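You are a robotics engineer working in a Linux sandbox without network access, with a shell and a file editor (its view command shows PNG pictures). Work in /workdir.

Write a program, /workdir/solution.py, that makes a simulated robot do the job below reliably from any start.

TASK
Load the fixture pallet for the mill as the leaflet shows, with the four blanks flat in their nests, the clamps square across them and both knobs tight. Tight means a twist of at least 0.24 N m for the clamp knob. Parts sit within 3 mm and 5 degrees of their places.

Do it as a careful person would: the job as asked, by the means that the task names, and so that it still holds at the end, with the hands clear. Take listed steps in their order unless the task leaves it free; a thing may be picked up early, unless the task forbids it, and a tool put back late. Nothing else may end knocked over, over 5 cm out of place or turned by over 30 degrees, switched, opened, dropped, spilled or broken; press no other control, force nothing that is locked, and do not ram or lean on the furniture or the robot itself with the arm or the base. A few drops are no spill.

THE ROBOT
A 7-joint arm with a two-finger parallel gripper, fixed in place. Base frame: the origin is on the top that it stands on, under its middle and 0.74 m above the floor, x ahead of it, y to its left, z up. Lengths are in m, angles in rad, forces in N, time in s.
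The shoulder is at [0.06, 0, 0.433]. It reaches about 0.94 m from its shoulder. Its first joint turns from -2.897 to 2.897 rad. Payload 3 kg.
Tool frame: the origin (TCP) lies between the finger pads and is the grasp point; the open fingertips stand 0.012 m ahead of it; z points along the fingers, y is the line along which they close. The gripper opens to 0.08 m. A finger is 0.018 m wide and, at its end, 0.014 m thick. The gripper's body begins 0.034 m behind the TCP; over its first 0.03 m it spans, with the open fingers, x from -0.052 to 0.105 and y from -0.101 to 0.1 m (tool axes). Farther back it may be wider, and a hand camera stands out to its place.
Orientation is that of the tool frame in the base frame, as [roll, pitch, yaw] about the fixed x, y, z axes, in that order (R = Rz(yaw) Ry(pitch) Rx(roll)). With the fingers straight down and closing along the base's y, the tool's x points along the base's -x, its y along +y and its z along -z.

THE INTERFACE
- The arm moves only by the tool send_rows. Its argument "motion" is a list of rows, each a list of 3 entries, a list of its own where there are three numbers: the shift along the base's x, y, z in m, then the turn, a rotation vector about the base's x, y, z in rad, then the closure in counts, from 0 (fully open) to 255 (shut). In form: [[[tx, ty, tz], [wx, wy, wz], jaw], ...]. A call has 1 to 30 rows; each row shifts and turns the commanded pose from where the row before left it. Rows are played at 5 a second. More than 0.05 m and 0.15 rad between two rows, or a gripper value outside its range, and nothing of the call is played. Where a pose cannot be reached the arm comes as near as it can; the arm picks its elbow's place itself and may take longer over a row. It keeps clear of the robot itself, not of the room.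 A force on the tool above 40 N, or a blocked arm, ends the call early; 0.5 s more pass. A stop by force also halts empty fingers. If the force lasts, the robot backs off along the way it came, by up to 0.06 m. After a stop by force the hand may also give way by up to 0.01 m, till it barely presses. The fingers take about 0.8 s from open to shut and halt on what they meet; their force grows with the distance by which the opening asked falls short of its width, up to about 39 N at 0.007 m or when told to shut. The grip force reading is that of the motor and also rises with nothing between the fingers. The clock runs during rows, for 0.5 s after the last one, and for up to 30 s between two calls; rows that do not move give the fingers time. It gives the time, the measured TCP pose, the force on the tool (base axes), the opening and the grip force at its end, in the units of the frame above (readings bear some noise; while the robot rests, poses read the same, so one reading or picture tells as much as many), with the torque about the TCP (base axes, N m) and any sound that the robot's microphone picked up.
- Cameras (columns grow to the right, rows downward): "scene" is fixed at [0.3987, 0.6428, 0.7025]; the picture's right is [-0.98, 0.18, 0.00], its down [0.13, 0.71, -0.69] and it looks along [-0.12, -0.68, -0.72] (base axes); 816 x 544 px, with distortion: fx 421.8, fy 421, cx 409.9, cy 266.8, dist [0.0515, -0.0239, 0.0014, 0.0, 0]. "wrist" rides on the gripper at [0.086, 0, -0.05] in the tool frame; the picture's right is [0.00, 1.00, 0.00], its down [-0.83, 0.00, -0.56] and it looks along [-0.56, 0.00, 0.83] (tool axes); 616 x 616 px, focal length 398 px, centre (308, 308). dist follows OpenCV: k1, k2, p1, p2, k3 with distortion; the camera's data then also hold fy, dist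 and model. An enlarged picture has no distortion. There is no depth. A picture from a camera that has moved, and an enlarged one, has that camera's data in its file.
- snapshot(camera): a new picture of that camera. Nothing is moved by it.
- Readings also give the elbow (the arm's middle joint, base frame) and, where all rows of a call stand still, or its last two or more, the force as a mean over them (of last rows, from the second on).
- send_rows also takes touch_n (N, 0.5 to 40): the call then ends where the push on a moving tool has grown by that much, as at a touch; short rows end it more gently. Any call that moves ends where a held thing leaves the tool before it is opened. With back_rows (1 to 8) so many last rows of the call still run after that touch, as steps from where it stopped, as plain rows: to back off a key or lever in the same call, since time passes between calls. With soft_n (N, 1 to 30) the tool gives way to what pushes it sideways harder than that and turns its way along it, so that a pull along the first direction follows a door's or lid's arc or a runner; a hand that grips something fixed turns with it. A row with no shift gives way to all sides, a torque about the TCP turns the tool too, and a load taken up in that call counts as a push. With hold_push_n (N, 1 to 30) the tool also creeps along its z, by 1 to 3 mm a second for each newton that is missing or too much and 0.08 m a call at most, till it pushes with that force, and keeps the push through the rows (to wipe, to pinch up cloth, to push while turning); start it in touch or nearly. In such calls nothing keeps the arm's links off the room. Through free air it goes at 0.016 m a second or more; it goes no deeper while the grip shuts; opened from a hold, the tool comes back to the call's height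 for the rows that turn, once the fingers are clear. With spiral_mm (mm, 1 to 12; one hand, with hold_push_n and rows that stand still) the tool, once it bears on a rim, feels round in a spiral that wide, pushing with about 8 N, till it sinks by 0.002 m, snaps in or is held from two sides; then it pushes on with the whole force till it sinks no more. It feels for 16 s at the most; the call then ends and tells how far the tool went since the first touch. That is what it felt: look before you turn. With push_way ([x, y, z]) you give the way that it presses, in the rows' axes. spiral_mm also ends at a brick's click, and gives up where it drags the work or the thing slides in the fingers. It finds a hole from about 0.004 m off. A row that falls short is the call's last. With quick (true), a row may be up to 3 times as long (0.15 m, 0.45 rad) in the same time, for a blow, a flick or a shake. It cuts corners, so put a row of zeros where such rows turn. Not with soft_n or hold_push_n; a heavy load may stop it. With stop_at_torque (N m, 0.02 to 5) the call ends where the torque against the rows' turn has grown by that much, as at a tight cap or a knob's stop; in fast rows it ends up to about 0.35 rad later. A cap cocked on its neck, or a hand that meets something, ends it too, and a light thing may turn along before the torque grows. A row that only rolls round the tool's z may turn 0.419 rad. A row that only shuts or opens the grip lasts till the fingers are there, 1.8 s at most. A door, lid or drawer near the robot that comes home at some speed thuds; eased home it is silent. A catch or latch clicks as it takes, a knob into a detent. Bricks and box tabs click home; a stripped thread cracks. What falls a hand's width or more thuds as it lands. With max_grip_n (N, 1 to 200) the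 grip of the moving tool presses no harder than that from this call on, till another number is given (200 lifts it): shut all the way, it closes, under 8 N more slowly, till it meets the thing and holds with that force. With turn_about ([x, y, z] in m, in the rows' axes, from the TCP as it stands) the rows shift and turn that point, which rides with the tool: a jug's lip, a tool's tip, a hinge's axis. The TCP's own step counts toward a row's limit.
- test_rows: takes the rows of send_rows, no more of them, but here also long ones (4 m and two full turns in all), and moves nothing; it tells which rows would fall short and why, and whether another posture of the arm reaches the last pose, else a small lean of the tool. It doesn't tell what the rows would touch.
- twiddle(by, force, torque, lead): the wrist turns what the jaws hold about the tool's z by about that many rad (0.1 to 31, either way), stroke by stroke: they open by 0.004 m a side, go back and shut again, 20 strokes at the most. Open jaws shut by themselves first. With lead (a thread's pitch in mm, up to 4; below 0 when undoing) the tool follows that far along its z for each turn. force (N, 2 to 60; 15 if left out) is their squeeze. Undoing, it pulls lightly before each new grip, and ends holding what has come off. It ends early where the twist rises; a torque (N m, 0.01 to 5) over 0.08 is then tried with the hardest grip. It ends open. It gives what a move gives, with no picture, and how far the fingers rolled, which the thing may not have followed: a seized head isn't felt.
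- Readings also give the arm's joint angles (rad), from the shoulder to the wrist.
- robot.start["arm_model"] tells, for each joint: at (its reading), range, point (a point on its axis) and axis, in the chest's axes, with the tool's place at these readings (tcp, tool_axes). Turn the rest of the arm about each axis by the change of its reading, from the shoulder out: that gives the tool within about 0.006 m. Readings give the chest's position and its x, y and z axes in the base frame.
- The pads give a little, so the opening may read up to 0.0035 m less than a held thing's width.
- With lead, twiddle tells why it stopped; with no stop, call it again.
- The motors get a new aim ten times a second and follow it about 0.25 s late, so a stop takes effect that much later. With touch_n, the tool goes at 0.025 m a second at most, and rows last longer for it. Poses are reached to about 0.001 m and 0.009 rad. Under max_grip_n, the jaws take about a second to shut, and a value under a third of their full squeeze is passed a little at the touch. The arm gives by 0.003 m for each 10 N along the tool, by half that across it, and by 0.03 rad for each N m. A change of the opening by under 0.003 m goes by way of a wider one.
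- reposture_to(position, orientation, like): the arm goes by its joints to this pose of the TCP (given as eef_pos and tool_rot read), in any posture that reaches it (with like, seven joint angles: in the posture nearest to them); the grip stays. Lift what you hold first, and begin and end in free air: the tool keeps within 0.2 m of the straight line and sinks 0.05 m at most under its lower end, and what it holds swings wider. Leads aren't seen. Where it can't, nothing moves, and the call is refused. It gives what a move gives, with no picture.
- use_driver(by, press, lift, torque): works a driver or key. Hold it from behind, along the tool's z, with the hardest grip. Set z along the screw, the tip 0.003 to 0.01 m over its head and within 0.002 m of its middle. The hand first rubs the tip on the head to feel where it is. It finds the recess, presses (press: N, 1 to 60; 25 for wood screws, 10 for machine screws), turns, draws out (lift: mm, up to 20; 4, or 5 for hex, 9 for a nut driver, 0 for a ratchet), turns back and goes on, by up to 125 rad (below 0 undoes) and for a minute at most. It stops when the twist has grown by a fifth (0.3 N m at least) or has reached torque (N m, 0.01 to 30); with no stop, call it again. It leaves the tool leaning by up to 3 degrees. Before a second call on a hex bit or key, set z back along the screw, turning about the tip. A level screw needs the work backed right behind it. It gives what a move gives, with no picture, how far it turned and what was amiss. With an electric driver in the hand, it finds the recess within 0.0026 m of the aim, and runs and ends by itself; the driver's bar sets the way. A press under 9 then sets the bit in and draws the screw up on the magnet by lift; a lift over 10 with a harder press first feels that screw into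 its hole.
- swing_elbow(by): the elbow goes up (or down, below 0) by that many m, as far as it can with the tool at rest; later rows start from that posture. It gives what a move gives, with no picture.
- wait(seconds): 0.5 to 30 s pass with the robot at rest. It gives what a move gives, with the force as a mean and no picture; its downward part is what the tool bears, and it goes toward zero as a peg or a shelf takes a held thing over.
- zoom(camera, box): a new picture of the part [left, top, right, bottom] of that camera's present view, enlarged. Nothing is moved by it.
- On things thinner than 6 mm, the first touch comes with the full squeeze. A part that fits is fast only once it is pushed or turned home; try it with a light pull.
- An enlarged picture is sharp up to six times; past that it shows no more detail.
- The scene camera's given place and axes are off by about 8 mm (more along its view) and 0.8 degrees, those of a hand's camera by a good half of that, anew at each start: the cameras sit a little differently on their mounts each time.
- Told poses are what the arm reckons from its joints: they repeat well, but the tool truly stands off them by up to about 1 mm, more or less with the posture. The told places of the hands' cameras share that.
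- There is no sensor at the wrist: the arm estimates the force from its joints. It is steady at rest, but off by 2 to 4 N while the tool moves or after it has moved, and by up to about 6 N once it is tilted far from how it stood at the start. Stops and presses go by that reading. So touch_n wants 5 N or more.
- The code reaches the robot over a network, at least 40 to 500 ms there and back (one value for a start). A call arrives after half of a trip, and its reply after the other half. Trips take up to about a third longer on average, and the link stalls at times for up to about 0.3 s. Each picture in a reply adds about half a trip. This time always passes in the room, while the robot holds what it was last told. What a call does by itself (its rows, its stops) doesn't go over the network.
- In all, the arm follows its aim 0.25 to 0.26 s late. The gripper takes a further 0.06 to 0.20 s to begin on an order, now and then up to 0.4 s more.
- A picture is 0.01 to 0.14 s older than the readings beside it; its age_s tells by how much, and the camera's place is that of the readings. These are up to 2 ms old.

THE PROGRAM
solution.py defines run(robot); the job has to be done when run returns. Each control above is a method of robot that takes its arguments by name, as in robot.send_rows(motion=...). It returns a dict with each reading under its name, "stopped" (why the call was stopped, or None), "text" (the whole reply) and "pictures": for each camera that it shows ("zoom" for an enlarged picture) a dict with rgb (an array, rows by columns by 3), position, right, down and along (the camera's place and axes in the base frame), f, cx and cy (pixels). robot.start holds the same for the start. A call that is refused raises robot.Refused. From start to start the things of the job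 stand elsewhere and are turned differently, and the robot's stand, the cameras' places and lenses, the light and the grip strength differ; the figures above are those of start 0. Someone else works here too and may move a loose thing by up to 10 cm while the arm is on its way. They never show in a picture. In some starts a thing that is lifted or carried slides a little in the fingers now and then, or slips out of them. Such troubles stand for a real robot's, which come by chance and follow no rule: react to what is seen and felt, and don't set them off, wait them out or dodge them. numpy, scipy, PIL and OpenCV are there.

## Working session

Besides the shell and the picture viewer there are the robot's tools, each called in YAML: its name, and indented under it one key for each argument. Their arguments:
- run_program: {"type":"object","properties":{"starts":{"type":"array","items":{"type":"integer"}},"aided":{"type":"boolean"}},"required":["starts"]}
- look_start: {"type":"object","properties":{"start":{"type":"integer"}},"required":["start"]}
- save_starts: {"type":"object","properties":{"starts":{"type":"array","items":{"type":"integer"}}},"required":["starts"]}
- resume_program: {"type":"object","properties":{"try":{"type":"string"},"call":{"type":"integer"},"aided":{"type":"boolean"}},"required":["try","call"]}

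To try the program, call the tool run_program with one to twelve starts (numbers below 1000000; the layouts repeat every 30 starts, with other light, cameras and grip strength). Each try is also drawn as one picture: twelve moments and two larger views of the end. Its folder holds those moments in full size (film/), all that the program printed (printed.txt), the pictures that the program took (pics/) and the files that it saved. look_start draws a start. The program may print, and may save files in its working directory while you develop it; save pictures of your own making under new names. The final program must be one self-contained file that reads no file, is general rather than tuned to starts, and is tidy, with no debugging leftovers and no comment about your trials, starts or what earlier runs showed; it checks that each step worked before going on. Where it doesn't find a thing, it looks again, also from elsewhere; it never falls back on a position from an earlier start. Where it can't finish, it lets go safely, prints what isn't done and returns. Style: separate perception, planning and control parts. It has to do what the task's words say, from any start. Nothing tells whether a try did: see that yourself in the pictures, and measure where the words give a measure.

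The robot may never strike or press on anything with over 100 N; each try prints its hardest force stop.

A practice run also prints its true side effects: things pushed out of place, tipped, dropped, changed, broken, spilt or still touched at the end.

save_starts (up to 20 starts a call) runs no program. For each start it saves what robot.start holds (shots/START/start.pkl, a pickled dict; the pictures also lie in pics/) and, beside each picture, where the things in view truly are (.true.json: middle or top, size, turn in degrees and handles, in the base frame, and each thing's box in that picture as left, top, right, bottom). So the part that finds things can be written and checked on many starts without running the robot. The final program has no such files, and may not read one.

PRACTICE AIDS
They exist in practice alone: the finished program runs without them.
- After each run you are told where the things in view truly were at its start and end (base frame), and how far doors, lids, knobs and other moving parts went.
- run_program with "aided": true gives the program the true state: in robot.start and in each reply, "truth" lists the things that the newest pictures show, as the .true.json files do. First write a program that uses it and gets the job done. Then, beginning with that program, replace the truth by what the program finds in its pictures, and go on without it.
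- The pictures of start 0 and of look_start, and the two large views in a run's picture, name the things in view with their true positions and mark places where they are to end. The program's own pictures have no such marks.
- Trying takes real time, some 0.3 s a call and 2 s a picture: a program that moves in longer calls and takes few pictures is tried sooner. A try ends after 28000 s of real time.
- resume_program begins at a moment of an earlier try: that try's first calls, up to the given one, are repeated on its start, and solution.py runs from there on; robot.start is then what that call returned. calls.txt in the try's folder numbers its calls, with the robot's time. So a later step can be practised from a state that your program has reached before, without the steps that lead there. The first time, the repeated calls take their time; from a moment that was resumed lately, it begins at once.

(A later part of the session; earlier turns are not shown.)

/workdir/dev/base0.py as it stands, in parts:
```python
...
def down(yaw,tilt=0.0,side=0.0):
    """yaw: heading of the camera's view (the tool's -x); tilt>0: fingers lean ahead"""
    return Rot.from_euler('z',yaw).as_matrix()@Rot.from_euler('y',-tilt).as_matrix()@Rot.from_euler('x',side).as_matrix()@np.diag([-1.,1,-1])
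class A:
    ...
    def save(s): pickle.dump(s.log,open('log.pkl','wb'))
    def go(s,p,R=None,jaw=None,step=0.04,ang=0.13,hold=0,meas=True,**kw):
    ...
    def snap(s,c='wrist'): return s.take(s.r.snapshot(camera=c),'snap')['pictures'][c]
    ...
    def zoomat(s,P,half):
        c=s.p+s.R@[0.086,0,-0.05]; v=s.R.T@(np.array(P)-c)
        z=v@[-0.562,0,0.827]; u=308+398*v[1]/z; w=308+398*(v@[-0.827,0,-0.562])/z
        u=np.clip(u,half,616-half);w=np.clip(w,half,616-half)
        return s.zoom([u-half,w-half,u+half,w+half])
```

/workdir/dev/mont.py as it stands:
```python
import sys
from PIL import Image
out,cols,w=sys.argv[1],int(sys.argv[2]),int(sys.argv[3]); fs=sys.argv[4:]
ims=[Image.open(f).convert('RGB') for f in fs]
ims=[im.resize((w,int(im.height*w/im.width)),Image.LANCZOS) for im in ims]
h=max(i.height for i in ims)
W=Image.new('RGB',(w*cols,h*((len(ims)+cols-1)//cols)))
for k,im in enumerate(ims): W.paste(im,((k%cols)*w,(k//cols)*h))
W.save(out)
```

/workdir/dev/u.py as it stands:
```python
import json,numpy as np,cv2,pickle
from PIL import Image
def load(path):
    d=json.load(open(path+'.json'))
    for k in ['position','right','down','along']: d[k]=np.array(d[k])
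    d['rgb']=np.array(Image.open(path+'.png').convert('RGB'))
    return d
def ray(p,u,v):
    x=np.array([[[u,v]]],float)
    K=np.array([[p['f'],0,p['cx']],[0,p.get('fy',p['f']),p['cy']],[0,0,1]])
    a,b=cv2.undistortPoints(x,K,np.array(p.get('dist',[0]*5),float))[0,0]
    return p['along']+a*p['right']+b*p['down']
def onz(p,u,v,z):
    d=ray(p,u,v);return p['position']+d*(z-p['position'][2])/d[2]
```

View /workdir/m0.png

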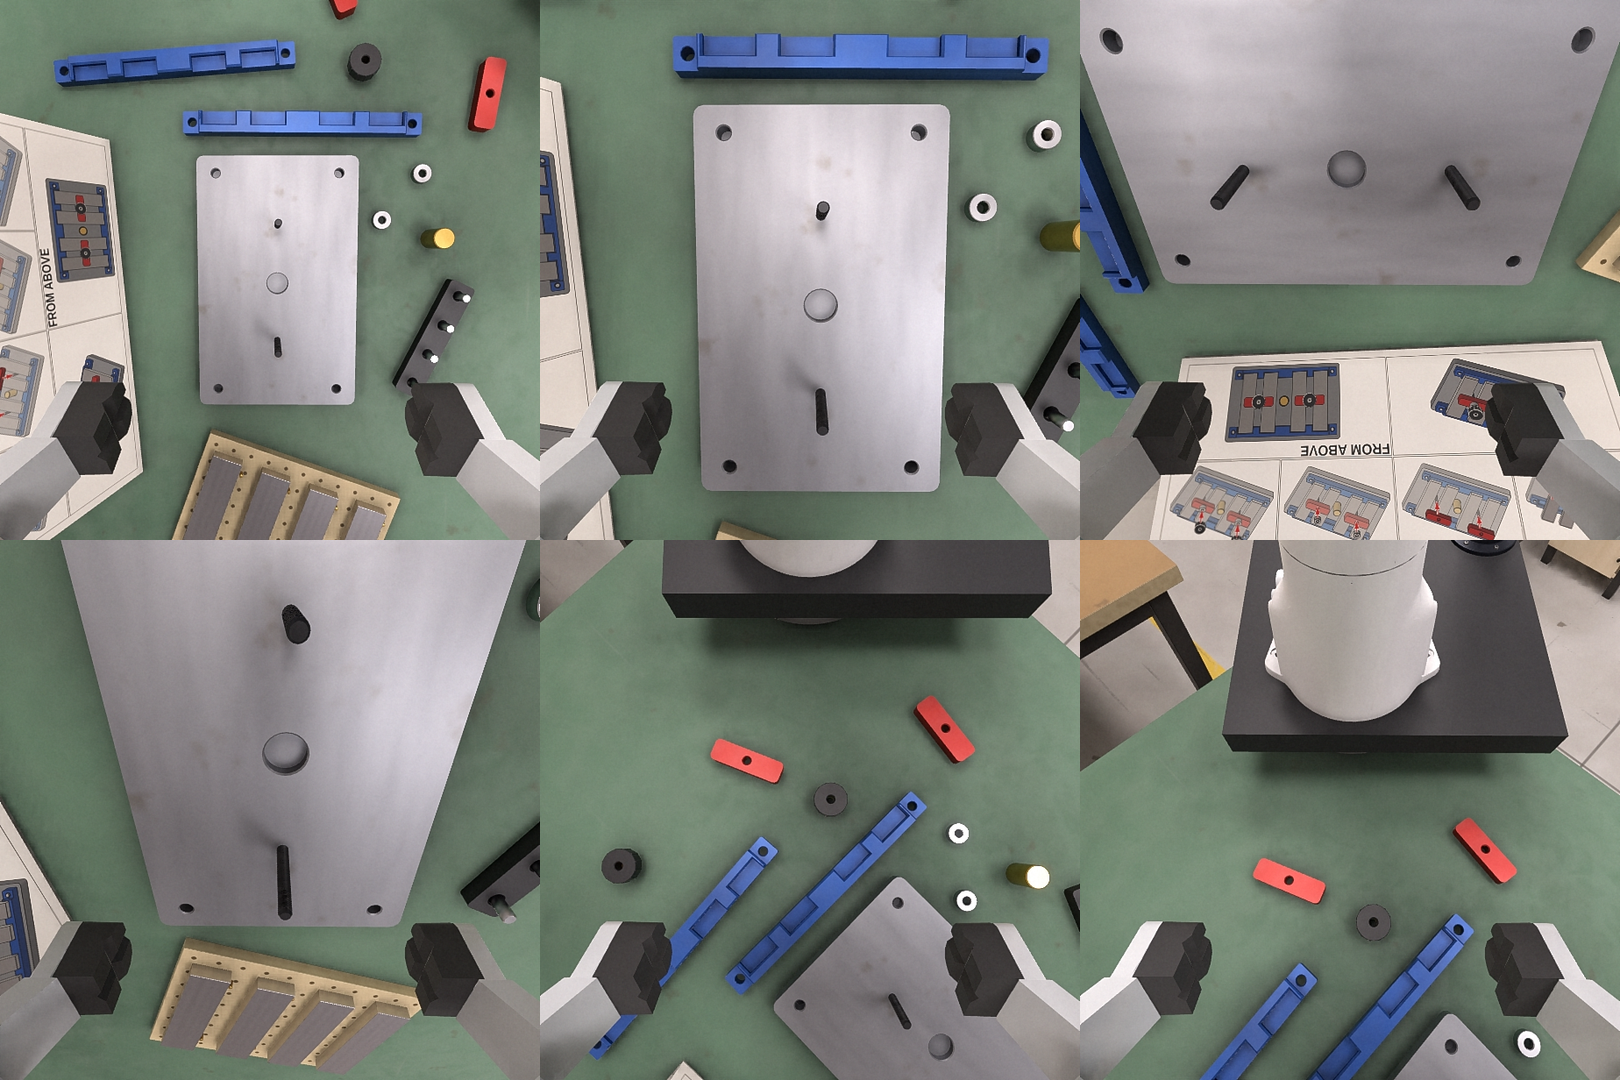

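```bash
cd /workdir; cat >> dev/base0.py <<'E'
    def look(s,P,dist,yaw,tilt,half=None):
        R=down(np.radians(yaw),np.radians(tilt)); al=R@[-0.562,0,0.827]
        s.go(np.array(P)-dist*al-R@[0.086,0,-0.05],R,meas=False,hold=2)
        return s.snap() if half is None else s.zoomat(P,half)
E
cat dev/base0.py > solution.py; cat >> solution.py <<'E'
def run(robot):
    a=A(robot); r=np.radians
    a.go([0.45,0.25,0.3],down(r(20)),meas=False)
    C=np.array([0.574,0.134,0.02])
    H=[[0.5338,-0.0101,0.02],[0.431,0.0943,0.02],[0.6145,0.2775,0.02],[0.7178,0.1739,0.02]]
    for yaw,tilt in [(45,-30),(-45,-10),(110,-10),(20,5)]:
        a.look(C,0.27,yaw,tilt)
        for h in H+[C]: a.zoomat(h,52)
        a.zoomat([0.5249,0.0856,0.05],70);a.zoomat([0.6217,0.1838,0.05],70)
    B=np.array([0.418,0.021,0.018]); u=np.array([0.707,-0.707,0])
    for yaw,tilt in [(45,-34),(45,10),(45,-55)]:
        a.look(B,0.22,yaw,tilt)
        for k in [-0.11,-0.04,0.04,0.11]: a.zoomat(B+k*u,90)
    for yaw,tilt in [(20,-34),(20,10)]:
        a.look([0.36,0.13,0.01],0.22,yaw,tilt)
        for P in [[0.32,0.024,0.015],[0.24,0.152,0.01],[0.429,0.17,0.005],[0.401,0.231,0.02]]: a.zoomat(P,70)
    for yaw,tilt in [(20,-34),(-50,10)]:
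        a.look([0.485,0.32,0.02],0.2,yaw,tilt)
        a.zoomat([0.467,0.315,0.02],70)
    for yaw,tilt in [(25,-10),(25,10)]:
        a.look([0.78,0.37,0.02],0.27,yaw,tilt)
        a.zoomat([0.74,0.36,0.02],100)
    a.look([0.76,-0.02,0.1],0.36,-45,10)
    a.zoomat([0.70,-0.075,0.04],80)
    a.save()
E
```

```text
(no output)
```

run_program:
  starts: [0]

```text
start 0: the program ran to its end; ended at 52 s after 82 calls; force stops 0; side effects: none; picture: runs/004_start0/film.png
truly, at the start (base frame, m): nest bar middle [0.418, 0.021, 0.009], turned -45.0 degrees; nest bar middle [0.475, -0.134, 0.009], turned 139.0 degrees; bar blank middle [0.758, 0.452, 0.018], turned -155.0 degrees; bar blank middle [0.785, 0.394, 0.018], turned -155.0 degrees; bar blank middle [0.812, 0.336, 0.018], turned -155.0 degrees; bar blank middle [0.839, 0.278, 0.018], turned -155.0 degrees; dowel pin middle [0.542, 0.341, 0.019], turned -161.0 degrees; dowel pin middle [0.504, 0.328, 0.019], turned -161.0 degrees; dowel pin middle [0.467, 0.315, 0.019], turned -161.0 degrees; dowel pin middle [0.429, 0.301, 0.019], turned -161.0 degrees; setting post middle [0.401, 0.231, 0.019], turned -112.0 degrees; bridge clamp middle [0.24, 0.152, 0.007], turned -144.0 degrees; thrust collar middle [0.429, 0.17, 0.005], turned -150.0 degrees; bridge clamp middle [0.277, -0.068, 0.007], turned -112.0 degrees; thrust collar middle [0.357, 0.164, 0.005], turned -143.0 degrees; clamp knob middle [0.32, 0.024, 0.011], turned -163.0 degrees
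truly, at the end (base frame, m): nest bar middle [0.418, 0.021, 0.009], turned -45.0 degrees; nest bar middle [0.475, -0.134, 0.009], turned 139.0 degrees; bar blank middle [0.758, 0.452, 0.018], turned -155.0 degrees; bar blank middle [0.785, 0.394, 0.018], turned -155.0 degrees; bar blank middle [0.812, 0.336, 0.018], turned -155.0 degrees; bar blank middle [0.839, 0.278, 0.018], turned -155.0 degrees; dowel pin middle [0.542, 0.341, 0.019], turned -161.0 degrees; dowel pin middle [0.504, 0.328, 0.019], turned -161.0 degrees; dowel pin middle [0.467, 0.315, 0.019], turned -161.0 degrees; dowel pin middle [0.429, 0.301, 0.019], turned -161.0 degrees; setting post middle [0.401, 0.231, 0.019], turned -112.0 degrees; bridge clamp middle [0.24, 0.152, 0.007], turned -144.0 degrees; thrust collar middle [0.429, 0.17, 0.005], turned -150.0 degrees; bridge clamp middle [0.277, -0.068, 0.007], turned -112.0 degrees; thrust collar middle [0.357, 0.164, 0.005], turned -143.0 degrees; clamp knob middle [0.32, 0.024, 0.011], turned -163.0 degrees
go t=2.9 [0.45 0.25 0.3 ] err [0.2 0.9 0.2] [ 1.0638 -1.7419 -3.4728] F [0.3, 0.5, -1.2] [-0.12, -0.1, -0.03] w 0.08 None []
go t=5.8 [0.595  0.155  0.2029] err [ 0.7901  1.1901 -0.2435] [-2.1494  2.6594 -5.0098] F [-0.3, -0.6, -2.5] [0.21, -0.17, -0.16] w 0.08 None []
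go t=10.2 [0.5495 0.1585 0.2021] err [ 1.0011  0.9989 -0.173 ] [1.3432 3.5602 0.0848] F [1.3, -0.9, -3.2] [0.38, 0.0, -0.11] w 0.08 None []
go t=16.2 [0.5859 0.1014 0.2021] err [0.0491 1.3601 0.127 ] [-2.3219  5.0159 -1.242 ] F [0.8, 0.5, -2.0] [-0.13, -0.04, -0.09] w 0.08 None []
go t=20.7 [0.4983 0.1064 0.1869] err [ 0.6327  1.3644 -0.901 ] [ 2.084  -1.0858  0.667 ] F [1.1, -1.3, -0.7] [0.24, -0.04, -0.06] w 0.08 None []
go t=23.9 [0.4481 0.0511 0.1484] err [ 0.095   1.395  -0.5312] [ 0.2955 -4.5217 -1.8016] F [0.6, 0.4, -0.3] [-0.04, 0.02, -0.06] w 0.08 None []
go t=27.0 [ 0.3756 -0.0214  0.1414] err [-0.4882  1.3118 -0.4994] [-0.6668  1.4986 -5.703 ] F [2.1, -1.8, -2.2] [0.37, 0.01, -0.04] w 0.08 None []
go t=30.8 [0.4792 0.0822 0.1245] err [ 0.1427  1.9427 -1.0106] [-2.1408 -4.848   0.2284] F [1.4, -0.7, -1.7] [0.06, 0.19, -0.06] w 0.08 None []
go t=33.3 [0.4    0.1446 0.1404] err [ 0.2926  1.0385 -0.6312] [-0.9077  3.4877 -1.7016] F [1.6, 0.6, -2.7] [0.04, 0.2, -0.01] w 0.08 None []
go t=36.9 [0.3036 0.1095 0.1334] err [-0.1379  1.5141 -1.1994] [ 0.9512  1.9763 -1.1978] F [1.3, -2.4, -2.0] [0.31, -0.07, -0.01] w 0.08 None []
go t=40.2 [0.5251 0.3346 0.1304] err [ 0.1275  1.7148 -1.6336] [-3.3399  0.4783 -0.4618] F [1.6, -0.6, -2.9] [0.25, 0.1, -0.19] w 0.08 None []
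go t=43.6 [0.4554 0.3553 0.1291] err [ 0.5926  1.6329 -0.6625] [ 4.7071 -3.246  -3.9611] F [2.2, -0.1, -2.0] [0.01, 0.16, -0.1] w 0.08 None []
go t=46.9 [0.7486 0.3554 0.2021] err [-5.6966  1.3436 -2.673 ] [ -3.6716  -7.7027 -30.6126] F [0.6, 1.3, -0.8] [-0.01, -0.14, -0.02] w 0.08 None []
go t=49.0 [0.6941 0.3299 0.1792] err [-6.1523  1.2781 -3.1417] [  9.9518  -1.5485 -32.2241] F [1.4, -0.7, 0.5] [0.18, -0.02, -0.21] w 0.08 None []
go t=52.2 [0.6486 0.0914 0.3238] err [-5.3819  0.6819 -2.3578] [  3.4677  -5.6809 -29.0448] F [0.3, 0.5, -1.5] [0.02, -0.09, -0.17] w 0.08 None []
```

```bash
cd /workdir; ls runs/004_start0/pics/*.png | xargs -n1 basename | tr '\n' ' '; cd runs/004_start0/pics; F=($(ls *.png | tail -n +3)); python3 ../../../dev/mont.py /workdir/m0.png 4 400 ${F[1]} ${F[5]} ${F[6]} ${F[7]} ${F[10]} ${F[13]} ${F[14]} ${F[15]} ${F[26]} ${F[29]} ${F[30]} ${F[31]};  python3 ../../../dev/mont.py /workdir/m1.png 4 400 ${F[@]:33:4} ${F[@]:38:4} ${F[@]:43:4}; python3 ../../../dev/mont.py /workdir/m2.png 4 400 ${F[@]:48:4} ${F[@]:53:4} ${F[@]:57:8}; echo ${F[@]: -2}
```

```text
000_scene.png 000_wrist.png 004_wrist.png 005_zoom.png 006_zoom.png 007_zoom.png 008_zoom.png 009_zoom.png 010_zoom.png 011_zoom.png 013_wrist.png 014_zoom.png 015_zoom.png 016_zoom.png 017_zoom.png 018_zoom.png 019_zoom.png 021_zoom.png 024_wrist.png 025_zoom.png 026_zoom.png 027_zoom.png 028_zoom.png 029_zoom.png 030_zoom.png 031_zoom.png 033_wrist.png 034_zoom.png 035_zoom.png 036_zoom.png 037_zoom.png 038_zoom.png 039_zoom.png 041_zoom.png 043_wrist.png 044_zoom.png 045_zoom.png 046_zoom.png 047_zoom.png 050_wrist.png 051_zoom.png 052_zoom.png 053_zoom.png 054_zoom.png 056_wrist.png 057_zoom.png 058_zoom.png 059_zoom.png 060_zoom.png 063_wrist.png 064_zoom.png 065_zoom.png 066_zoom.png 067_zoom.png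 069_wrist.png 070_zoom.png 071_zoom.png 072_zoom.png 073_zoom.png 076_wrist.png 077_zoom.png 079_wrist.png 080_zoom.png 083_wrist.png 084_zoom.png 086_wrist.png 087_zoom.png 090_wrist.png 091_zoom.png 090_wrist.png 091_zoom.png
```

View /workdir/m0.png

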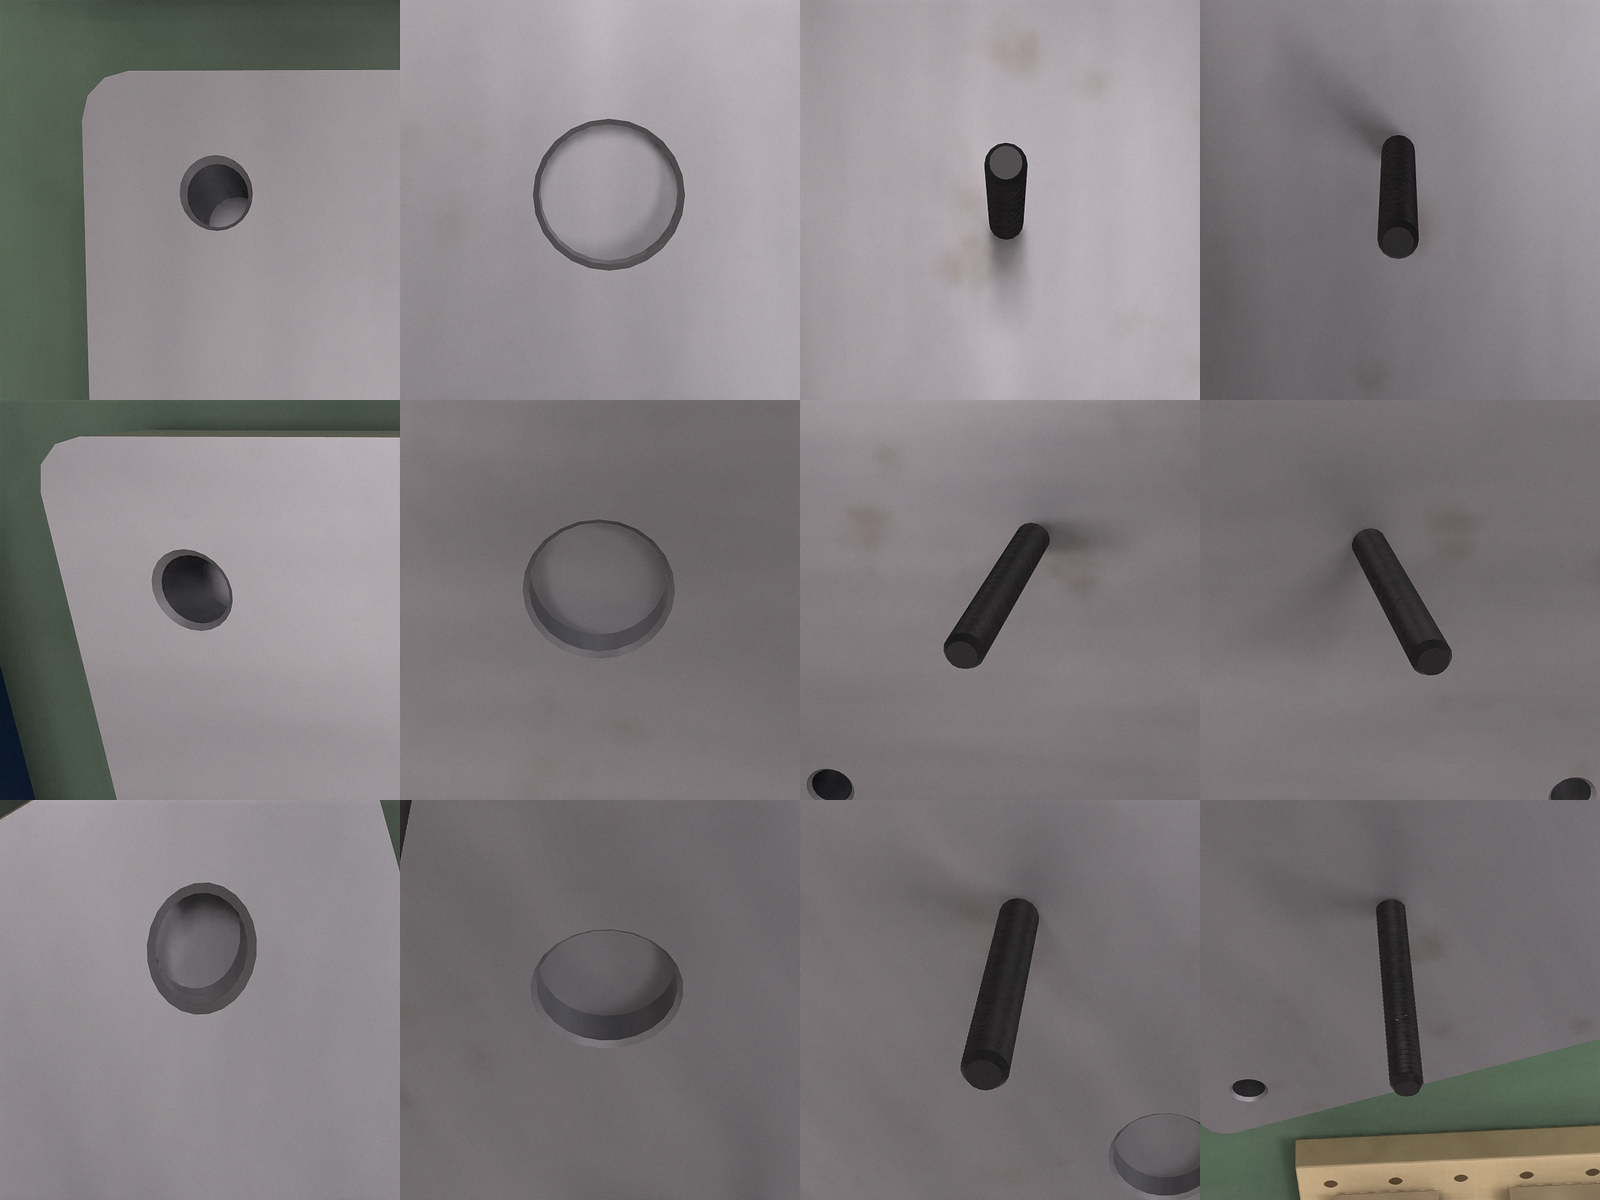

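View /workdir/m1.png

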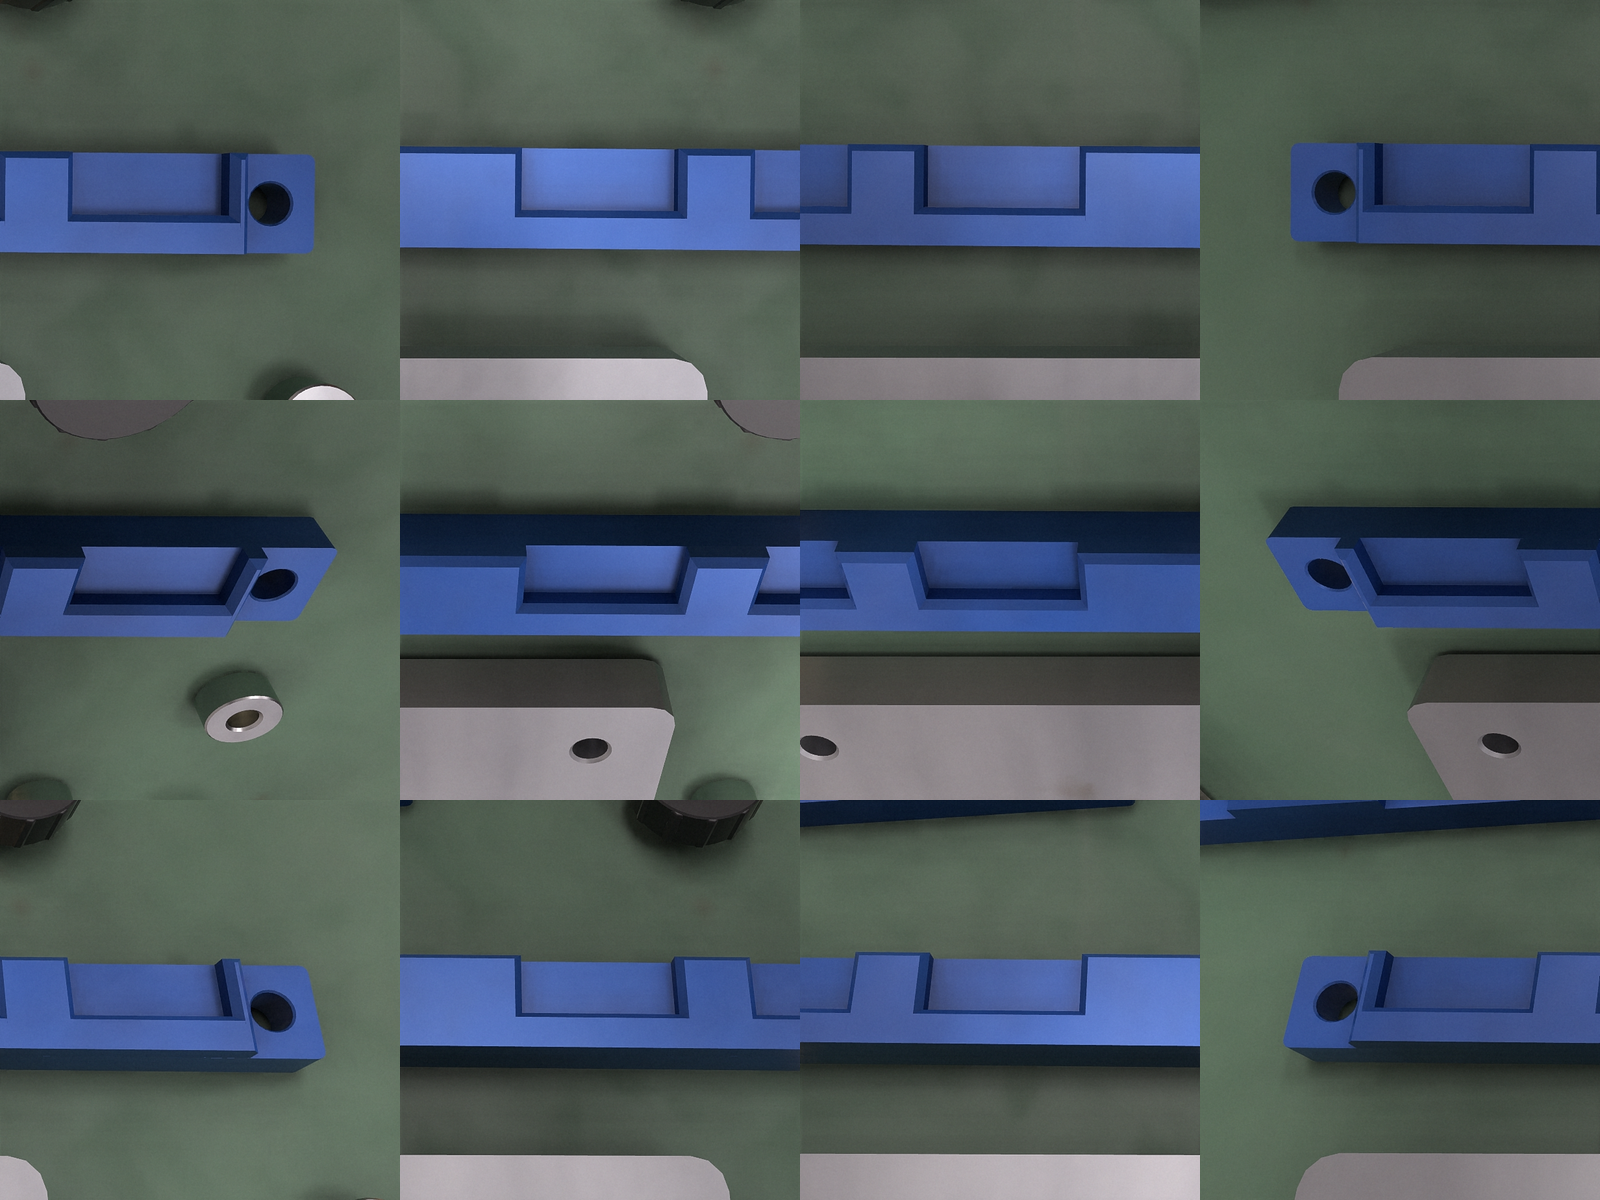

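View /workdir/m2.png

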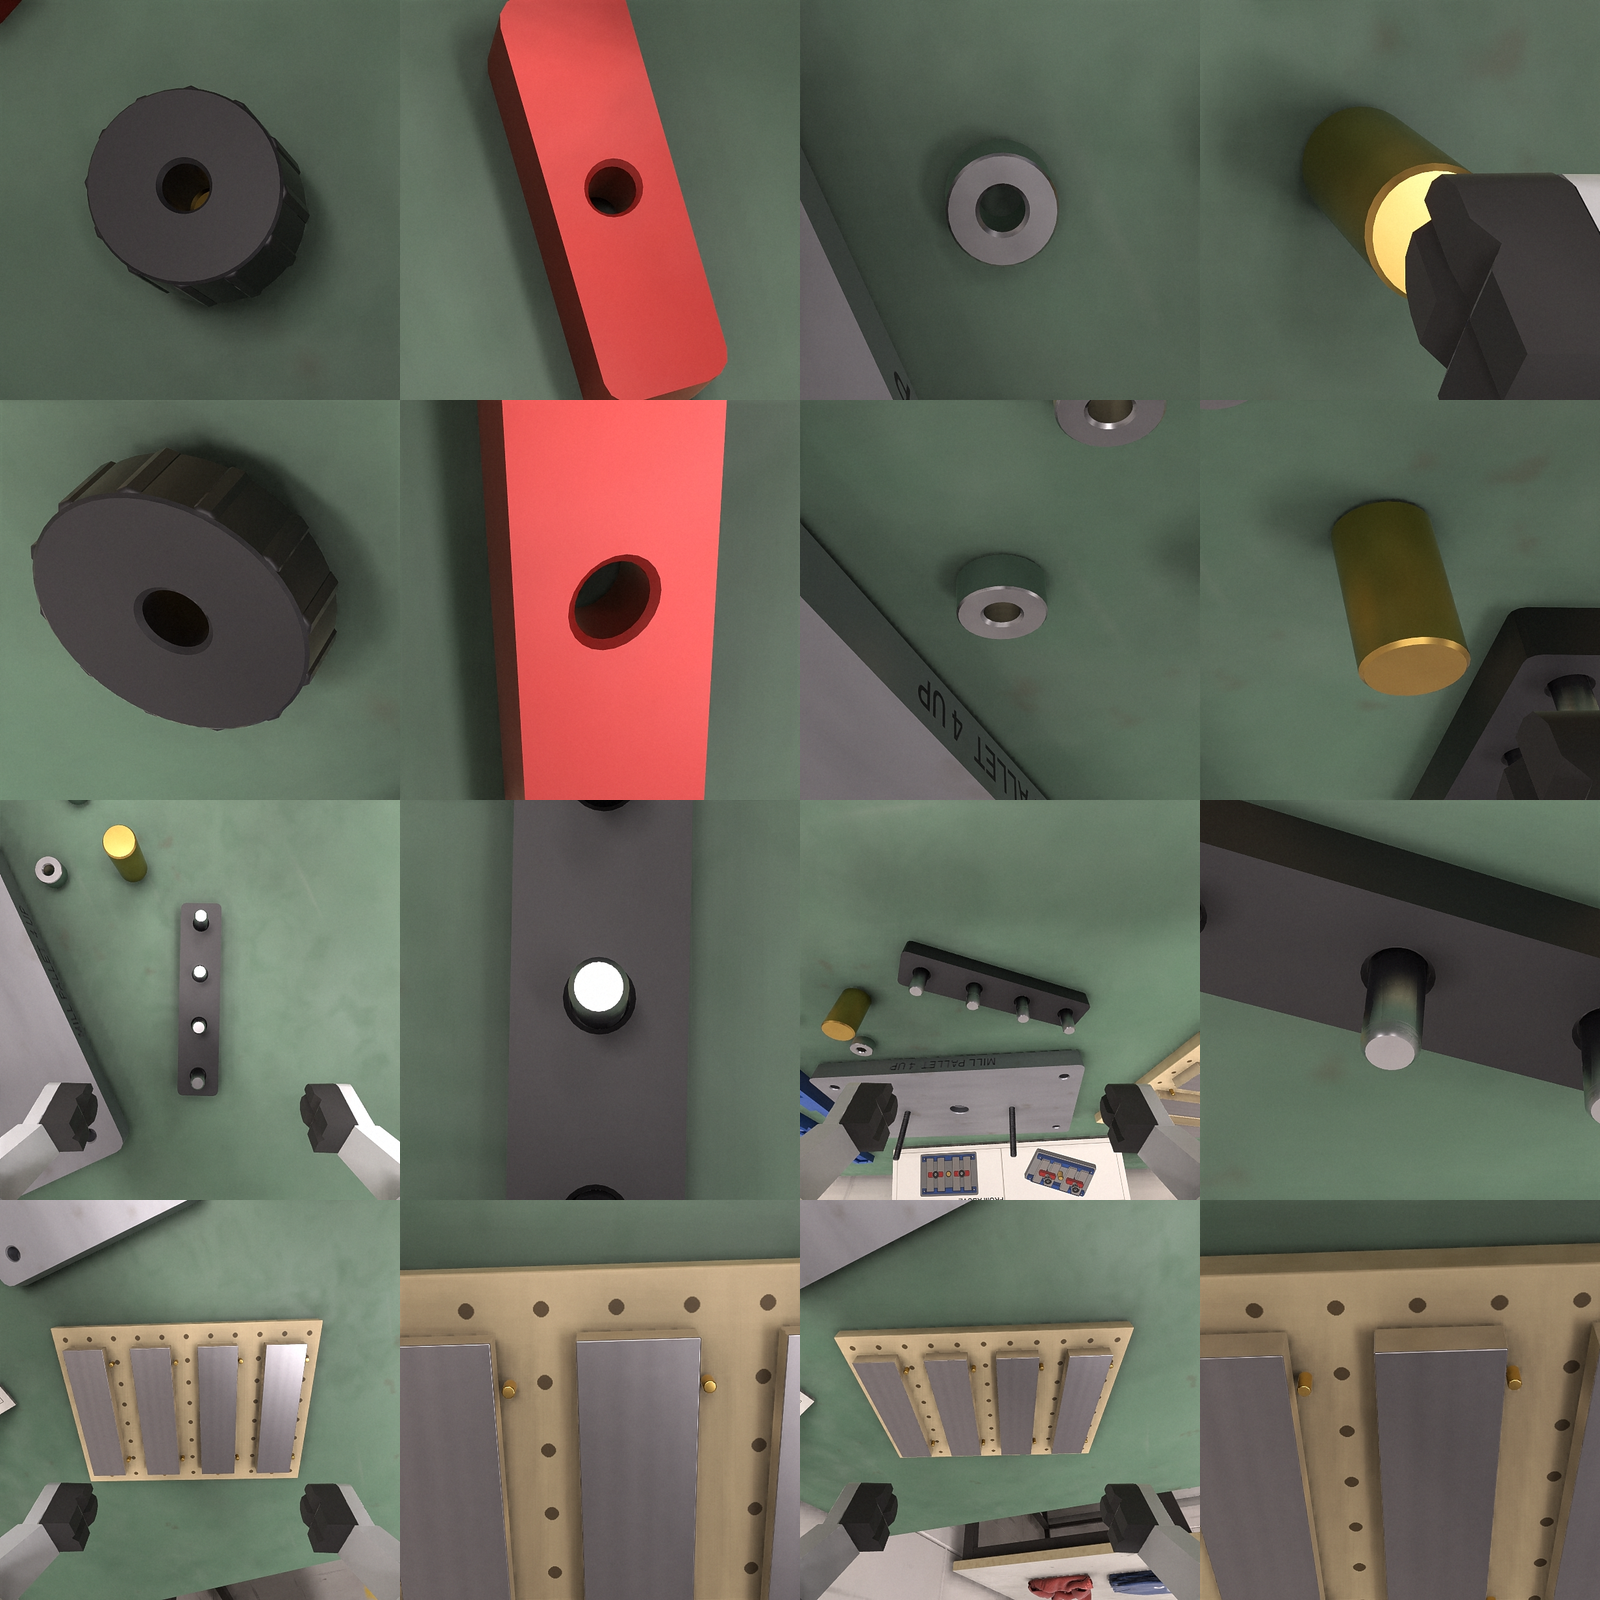

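```bash
cd /workdir/dev; cat >> u.py <<'E'
from scipy.spatial.transform import Rotation as Rot
import glob,os
np.set_printoptions(precision=4,suppress=True,linewidth=200)
def runpics(run):
    """pictures of a run in order, each with the tool pose and joints of its reply"""
    log=pickle.load(open(f'{run}/log.pkl','rb')); fs=sorted(glob.glob(f'{run}/pics/*.png')); fs=[f for f in fs if '/000_' not in f]
    out=[];k=0;last=None
    for e in log[0:]:
        if 'eef_pos' in e: last=e
        if e['tag']=='start': continue
        for c,p in e['pictures'].items():
            d=dict(p); d['file']=fs[k]; k+=1; d['rgb']=np.array(Image.open(d['file']).convert('RGB'))
            d['p']=np.array(last['eef_pos']); d['R']=Rot.from_euler('xyz',last['tool_rot']).as_matrix(); d['q']=np.array(last['joint angles']); d['own']='eef_pos' in e; d['w']=last['grip_width']
            out.append(d)
    return out
E
python3 -c "
from u import *
P=runpics('../runs/004_start0')
for d in P[::4]:
    C=np.c_[d['right'],d['down'],d['along']]
    print(d['file'][-13:],d['own'],d['R'].T@(d['position']-d['p']),(d['R'].T@C)[:,2],(d['R'].T@C)[:,0],d['f'],d['cx'],d['cy'],d['rgb'].shape)
"
```

```text
004_wrist.png False [ 0.0859 -0.0009 -0.0497] [-0.5632  0.0009  0.8263] [0.0021 1.     0.0004] 398.1 308.0 308.0 (616, 616, 3)
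/008_zoom.png False [ 0.086  -0.0008 -0.0496] [-0.5631  0.0009  0.8264] [0.0023 1.     0.0005] 2358.2 929.9 -781.8 (616, 616, 3)
013_wrist.png False [ 0.0849 -0.0002 -0.0498] [-0.5611  0.0012  0.8277] [ 0.0017  1.     -0.0003] 398.1 308.0 308.0 (616, 616, 3)
/017_zoom.png False [ 0.0849 -0.0002 -0.0498] [-0.5612  0.0011  0.8277] [0.0021 1.0001 0.    ] 2358.2 -704.8 -225.1 (616, 616, 3)
024_wrist.png False [ 0.0871 -0.0001 -0.0493] [-0.5638 -0.0005  0.826 ] [0.0016 1.     0.0016] 398.1 308.0 308.0 (616, 616, 3)
/028_zoom.png False [ 0.0871 -0.0001 -0.0492] [-0.5638 -0.0005  0.826 ] [0.0012 1.     0.0013] 2358.2 1640.7 408.7 (616, 616, 3)
033_wrist.png False [ 0.086  -0.0009 -0.0497] [-0.5626  0.0028  0.8268] [ 0.0011  1.     -0.0027] 398.1 308.0 308.0 (616, 616, 3)
/037_zoom.png False [ 0.086  -0.0009 -0.0497] [-0.5624  0.0031  0.8269] [ 0.0015  0.9999 -0.0028] 2358.2 396.8 -432.4 (616, 616, 3)
043_wrist.png False [ 0.0857 -0.0011 -0.0496] [-0.5625  0.0021  0.8268] [ 0.0018  1.     -0.0014] 398.1 308.0 308.0 (616, 616, 3)
/047_zoom.png False [ 0.0857 -0.0011 -0.0496] [-0.5628  0.002   0.8266] [ 0.0016  1.     -0.0014] 1362.5 995.9 318.3 (616, 616, 3)
/053_zoom.png False [ 0.0862 -0.0013 -0.0496] [-0.5627  0.0018  0.8267] [ 0.0017  1.     -0.001 ] 1362.5 564.7 308.0 (616, 616, 3)
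/058_zoom.png False [ 0.0853 -0.0009 -0.0499] [-0.5625  0.0006  0.8268] [0.0021 1.     0.0007] 1362.5 65.0 321.7 (616, 616, 3)
/064_zoom.png False [ 0.0855 -0.0011 -0.0503] [-0.5617  0.0018  0.8274] [ 0.0019  1.     -0.001 ] 1751.8 1020.8 915.2 (616, 616, 3)
069_wrist.png False [ 0.0858 -0.0008 -0.0494] [-0.5625  0.0019  0.8268] [ 0.0001  1.     -0.0024] 398.1 308.0 308.0 (616, 616, 3)
/073_zoom.png False [ 0.0857 -0.0006 -0.0494] [-0.5626  0.0026  0.8268] [ 0.0004  1.     -0.0029] 1751.8 -220.0 -88.0 (616, 616, 3)
/080_zoom.png False [ 0.085   0.0003 -0.0496] [-0.5601  0.001   0.8284] [ 0.0003  1.     -0.001 ] 1751.8 479.6 347.6 (616, 616, 3)
/087_zoom.png False [ 0.0861 -0.0009 -0.0495] [-0.5626  0.0028  0.8267] [ 0.0015  0.9999 -0.0023] 1226.3 286.4 431.2 (616, 616, 3)
```

```bash
cd /workdir/dev; cat > fit0.py <<'E'
from u import *
from scipy.optimize import least_squares
from scipy.ndimage import map_coordinates,gaussian_filter
P=runpics('../runs/004_start0')
Rn=np.array([[0,-0.8269,-0.5623],[1,0,0],[0,-0.5623,0.8269]]); tn=np.array([0.086,0,-0.05])
def cam(d,x,mode):
    if mode==0: C=np.c_[d['right'],d['down'],d['along']]; c=d['position']
    else: C=d['R']@Rn; c=d['p']+d['R']@tn
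    return C@Rot.from_rotvec(x[3:6]).as_matrix(), c+C@x[:3]
def proj(d,x,mode,X):
    C,c=cam(d,x,mode); v=(X-c)@C
    return np.c_[d['cx']+d['f']*v[:,0]/v[:,2],d['cy']+d['f']*v[:,1]/v[:,2]]
def back(d,x,mode,uv,z):
    C,c=cam(d,x,mode); r=np.c_[(uv[:,0]-d['cx'])/d['f'],(uv[:,1]-d['cy'])/d['f'],np.ones(len(uv))]@C.T
    return c+r*((z-c[2])/r[:,2])[:,None]
H=np.array([[0.5338,-0.0101,0.02],[0.431,0.0943,0.02],[0.6145,0.2775,0.02],[0.7178,0.1739,0.02],[0.574,0.134,0.02]])
obs=[]
if __name__=='__main__':
  for v in range(4):
    for k in range(4):
        d=P[v*8+1+k]; g=gaussian_filter(d['rgb'].astype(float).mean(2),1)
        # darkest blob near the middle, then outermost edge
        gg=gaussian_filter(g,12)/gaussian_filter(g,60); m=np.zeros_like(gg)+9; m[150:466,150:466]=gg[150:466,150:466]
        if v==3 and k==1: continue
        y,xx=np.unravel_index(m.argmin(),m.shape); c=back(d,np.zeros(6),0,np.array([[xx,y]],float),0.02)[0]
        for it in range(4):
            th=np.linspace(0,2*np.pi,90,endpoint=False); rr=np.arange(0.003,0.010,0.00004)
            X=c+(np.c_[np.cos(th),np.sin(th),0*th][:,None]*rr[None,:,None]); uv=proj(d,np.zeros(6),0,X.reshape(-1,3))
            pr=map_coordinates(g,[uv[:,1]-.5,uv[:,0]-.5],order=1).reshape(90,-1); gr=np.abs(np.gradient(pr,axis=1))
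            pk=(gr[:,1:-1]>gr[:,2:])&(gr[:,1:-1]>=gr[:,:-2])&(gr[:,1:-1]>0.9)
            j=np.array([np.nonzero(p)[0][-1]+1 if p.any() else 0 for p in pk]); Q=X[np.arange(90),j]
            s=least_squares(lambda z:np.hypot(*(Q[:,:2]-z[:2]).T)-z[2],[c[0],c[1],0.006],loss='cauchy',f_scale=1e-4,x_scale=1e-3); c[:2]=s.x[:2]
        ok=np.abs(s.fun)<2e-4
        print(d['file'][-12:],s.x*1000,ok.mean())
        if ok.mean()>.6: obs.append((v*8+1+k,k,proj(d,np.zeros(6),0,Q[ok])))
  for mode in [0,1]:
    def res(x):
        out=[]
        for i,k,uv in obs:
            Q=back(P[i],x,mode,uv,x[6]); out.append((np.hypot(*(Q[:,:2]-x[8+2*k:10+2*k]).T)-x[7])*1000)
        return np.concatenate(out)
    s=least_squares(res,np.r_[np.zeros(6),0.02,0.006,H[:4,:2].ravel()],x_scale=1e-3)
    h=s.x[8:].reshape(4,2)
    print(mode,s.x[:8]*1000,'rms',s.fun.std(),np.linalg.norm(h-np.roll(h,1,0),axis=1)*1000,h.mean(0),h)
    np.save(f'x{mode}.npy',s.x)
E
python3 fit0.py
```

```text
005_zoom.png [531.6098  -9.4114   6.1897] 1.0
006_zoom.png [428.9573  93.1866   6.2143] 1.0
007_zoom.png [613.4875 277.0325   6.2111] 1.0
008_zoom.png [715.4596 174.0151   6.1876] 0.9555555555555556
014_zoom.png [532.0792  -7.4562   6.1399] 0.9666666666666667
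015_zoom.png [429.9649  94.3821   6.168 ] 1.0
016_zoom.png [613.9153 277.9185   6.2184] 0.9333333333333333
017_zoom.png [716.2362 175.2147   6.197 ] 0.7888888888888889
025_zoom.png [532.3221 -10.3642   6.2085] 1.0
026_zoom.png [429.4644  92.4628   6.2198] 0.9888888888888889
027_zoom.png [613.8841 275.8502   6.171 ] 0.9444444444444444
028_zoom.png [716.1527 173.1914   6.1791] 1.0
034_zoom.png [530.8957  -8.9999   6.1563] 1.0
036_zoom.png [612.753  277.2844   6.2126] 0.7444444444444445
037_zoom.png [714.1209 174.2827   6.1506] 0.7777777777777778
0 [ 0.1381 -0.0233 31.9182 -1.6854 -2.1406 -6.239  19.1257  5.4862] rms 0.1098367407673095 [230.0684 128.2713 230.283  128.3807] [0.5733 0.134 ] [[0.5379 0.0071]
 [0.4467 0.0974]
 [0.6088 0.261 ]
 [0.6999 0.1705]]
1 [ 1.0708 -0.3154 27.1899 -3.0669 -5.561   3.9826 19.8992  5.5851] rms 0.11911562860643131 [234.3802 130.7737 234.3928 130.7859] [0.5728 0.1344] [[0.5351 0.0056]
 [0.4434 0.0988]
 [0.6105 0.2631]
 [0.7022 0.1699]]
```

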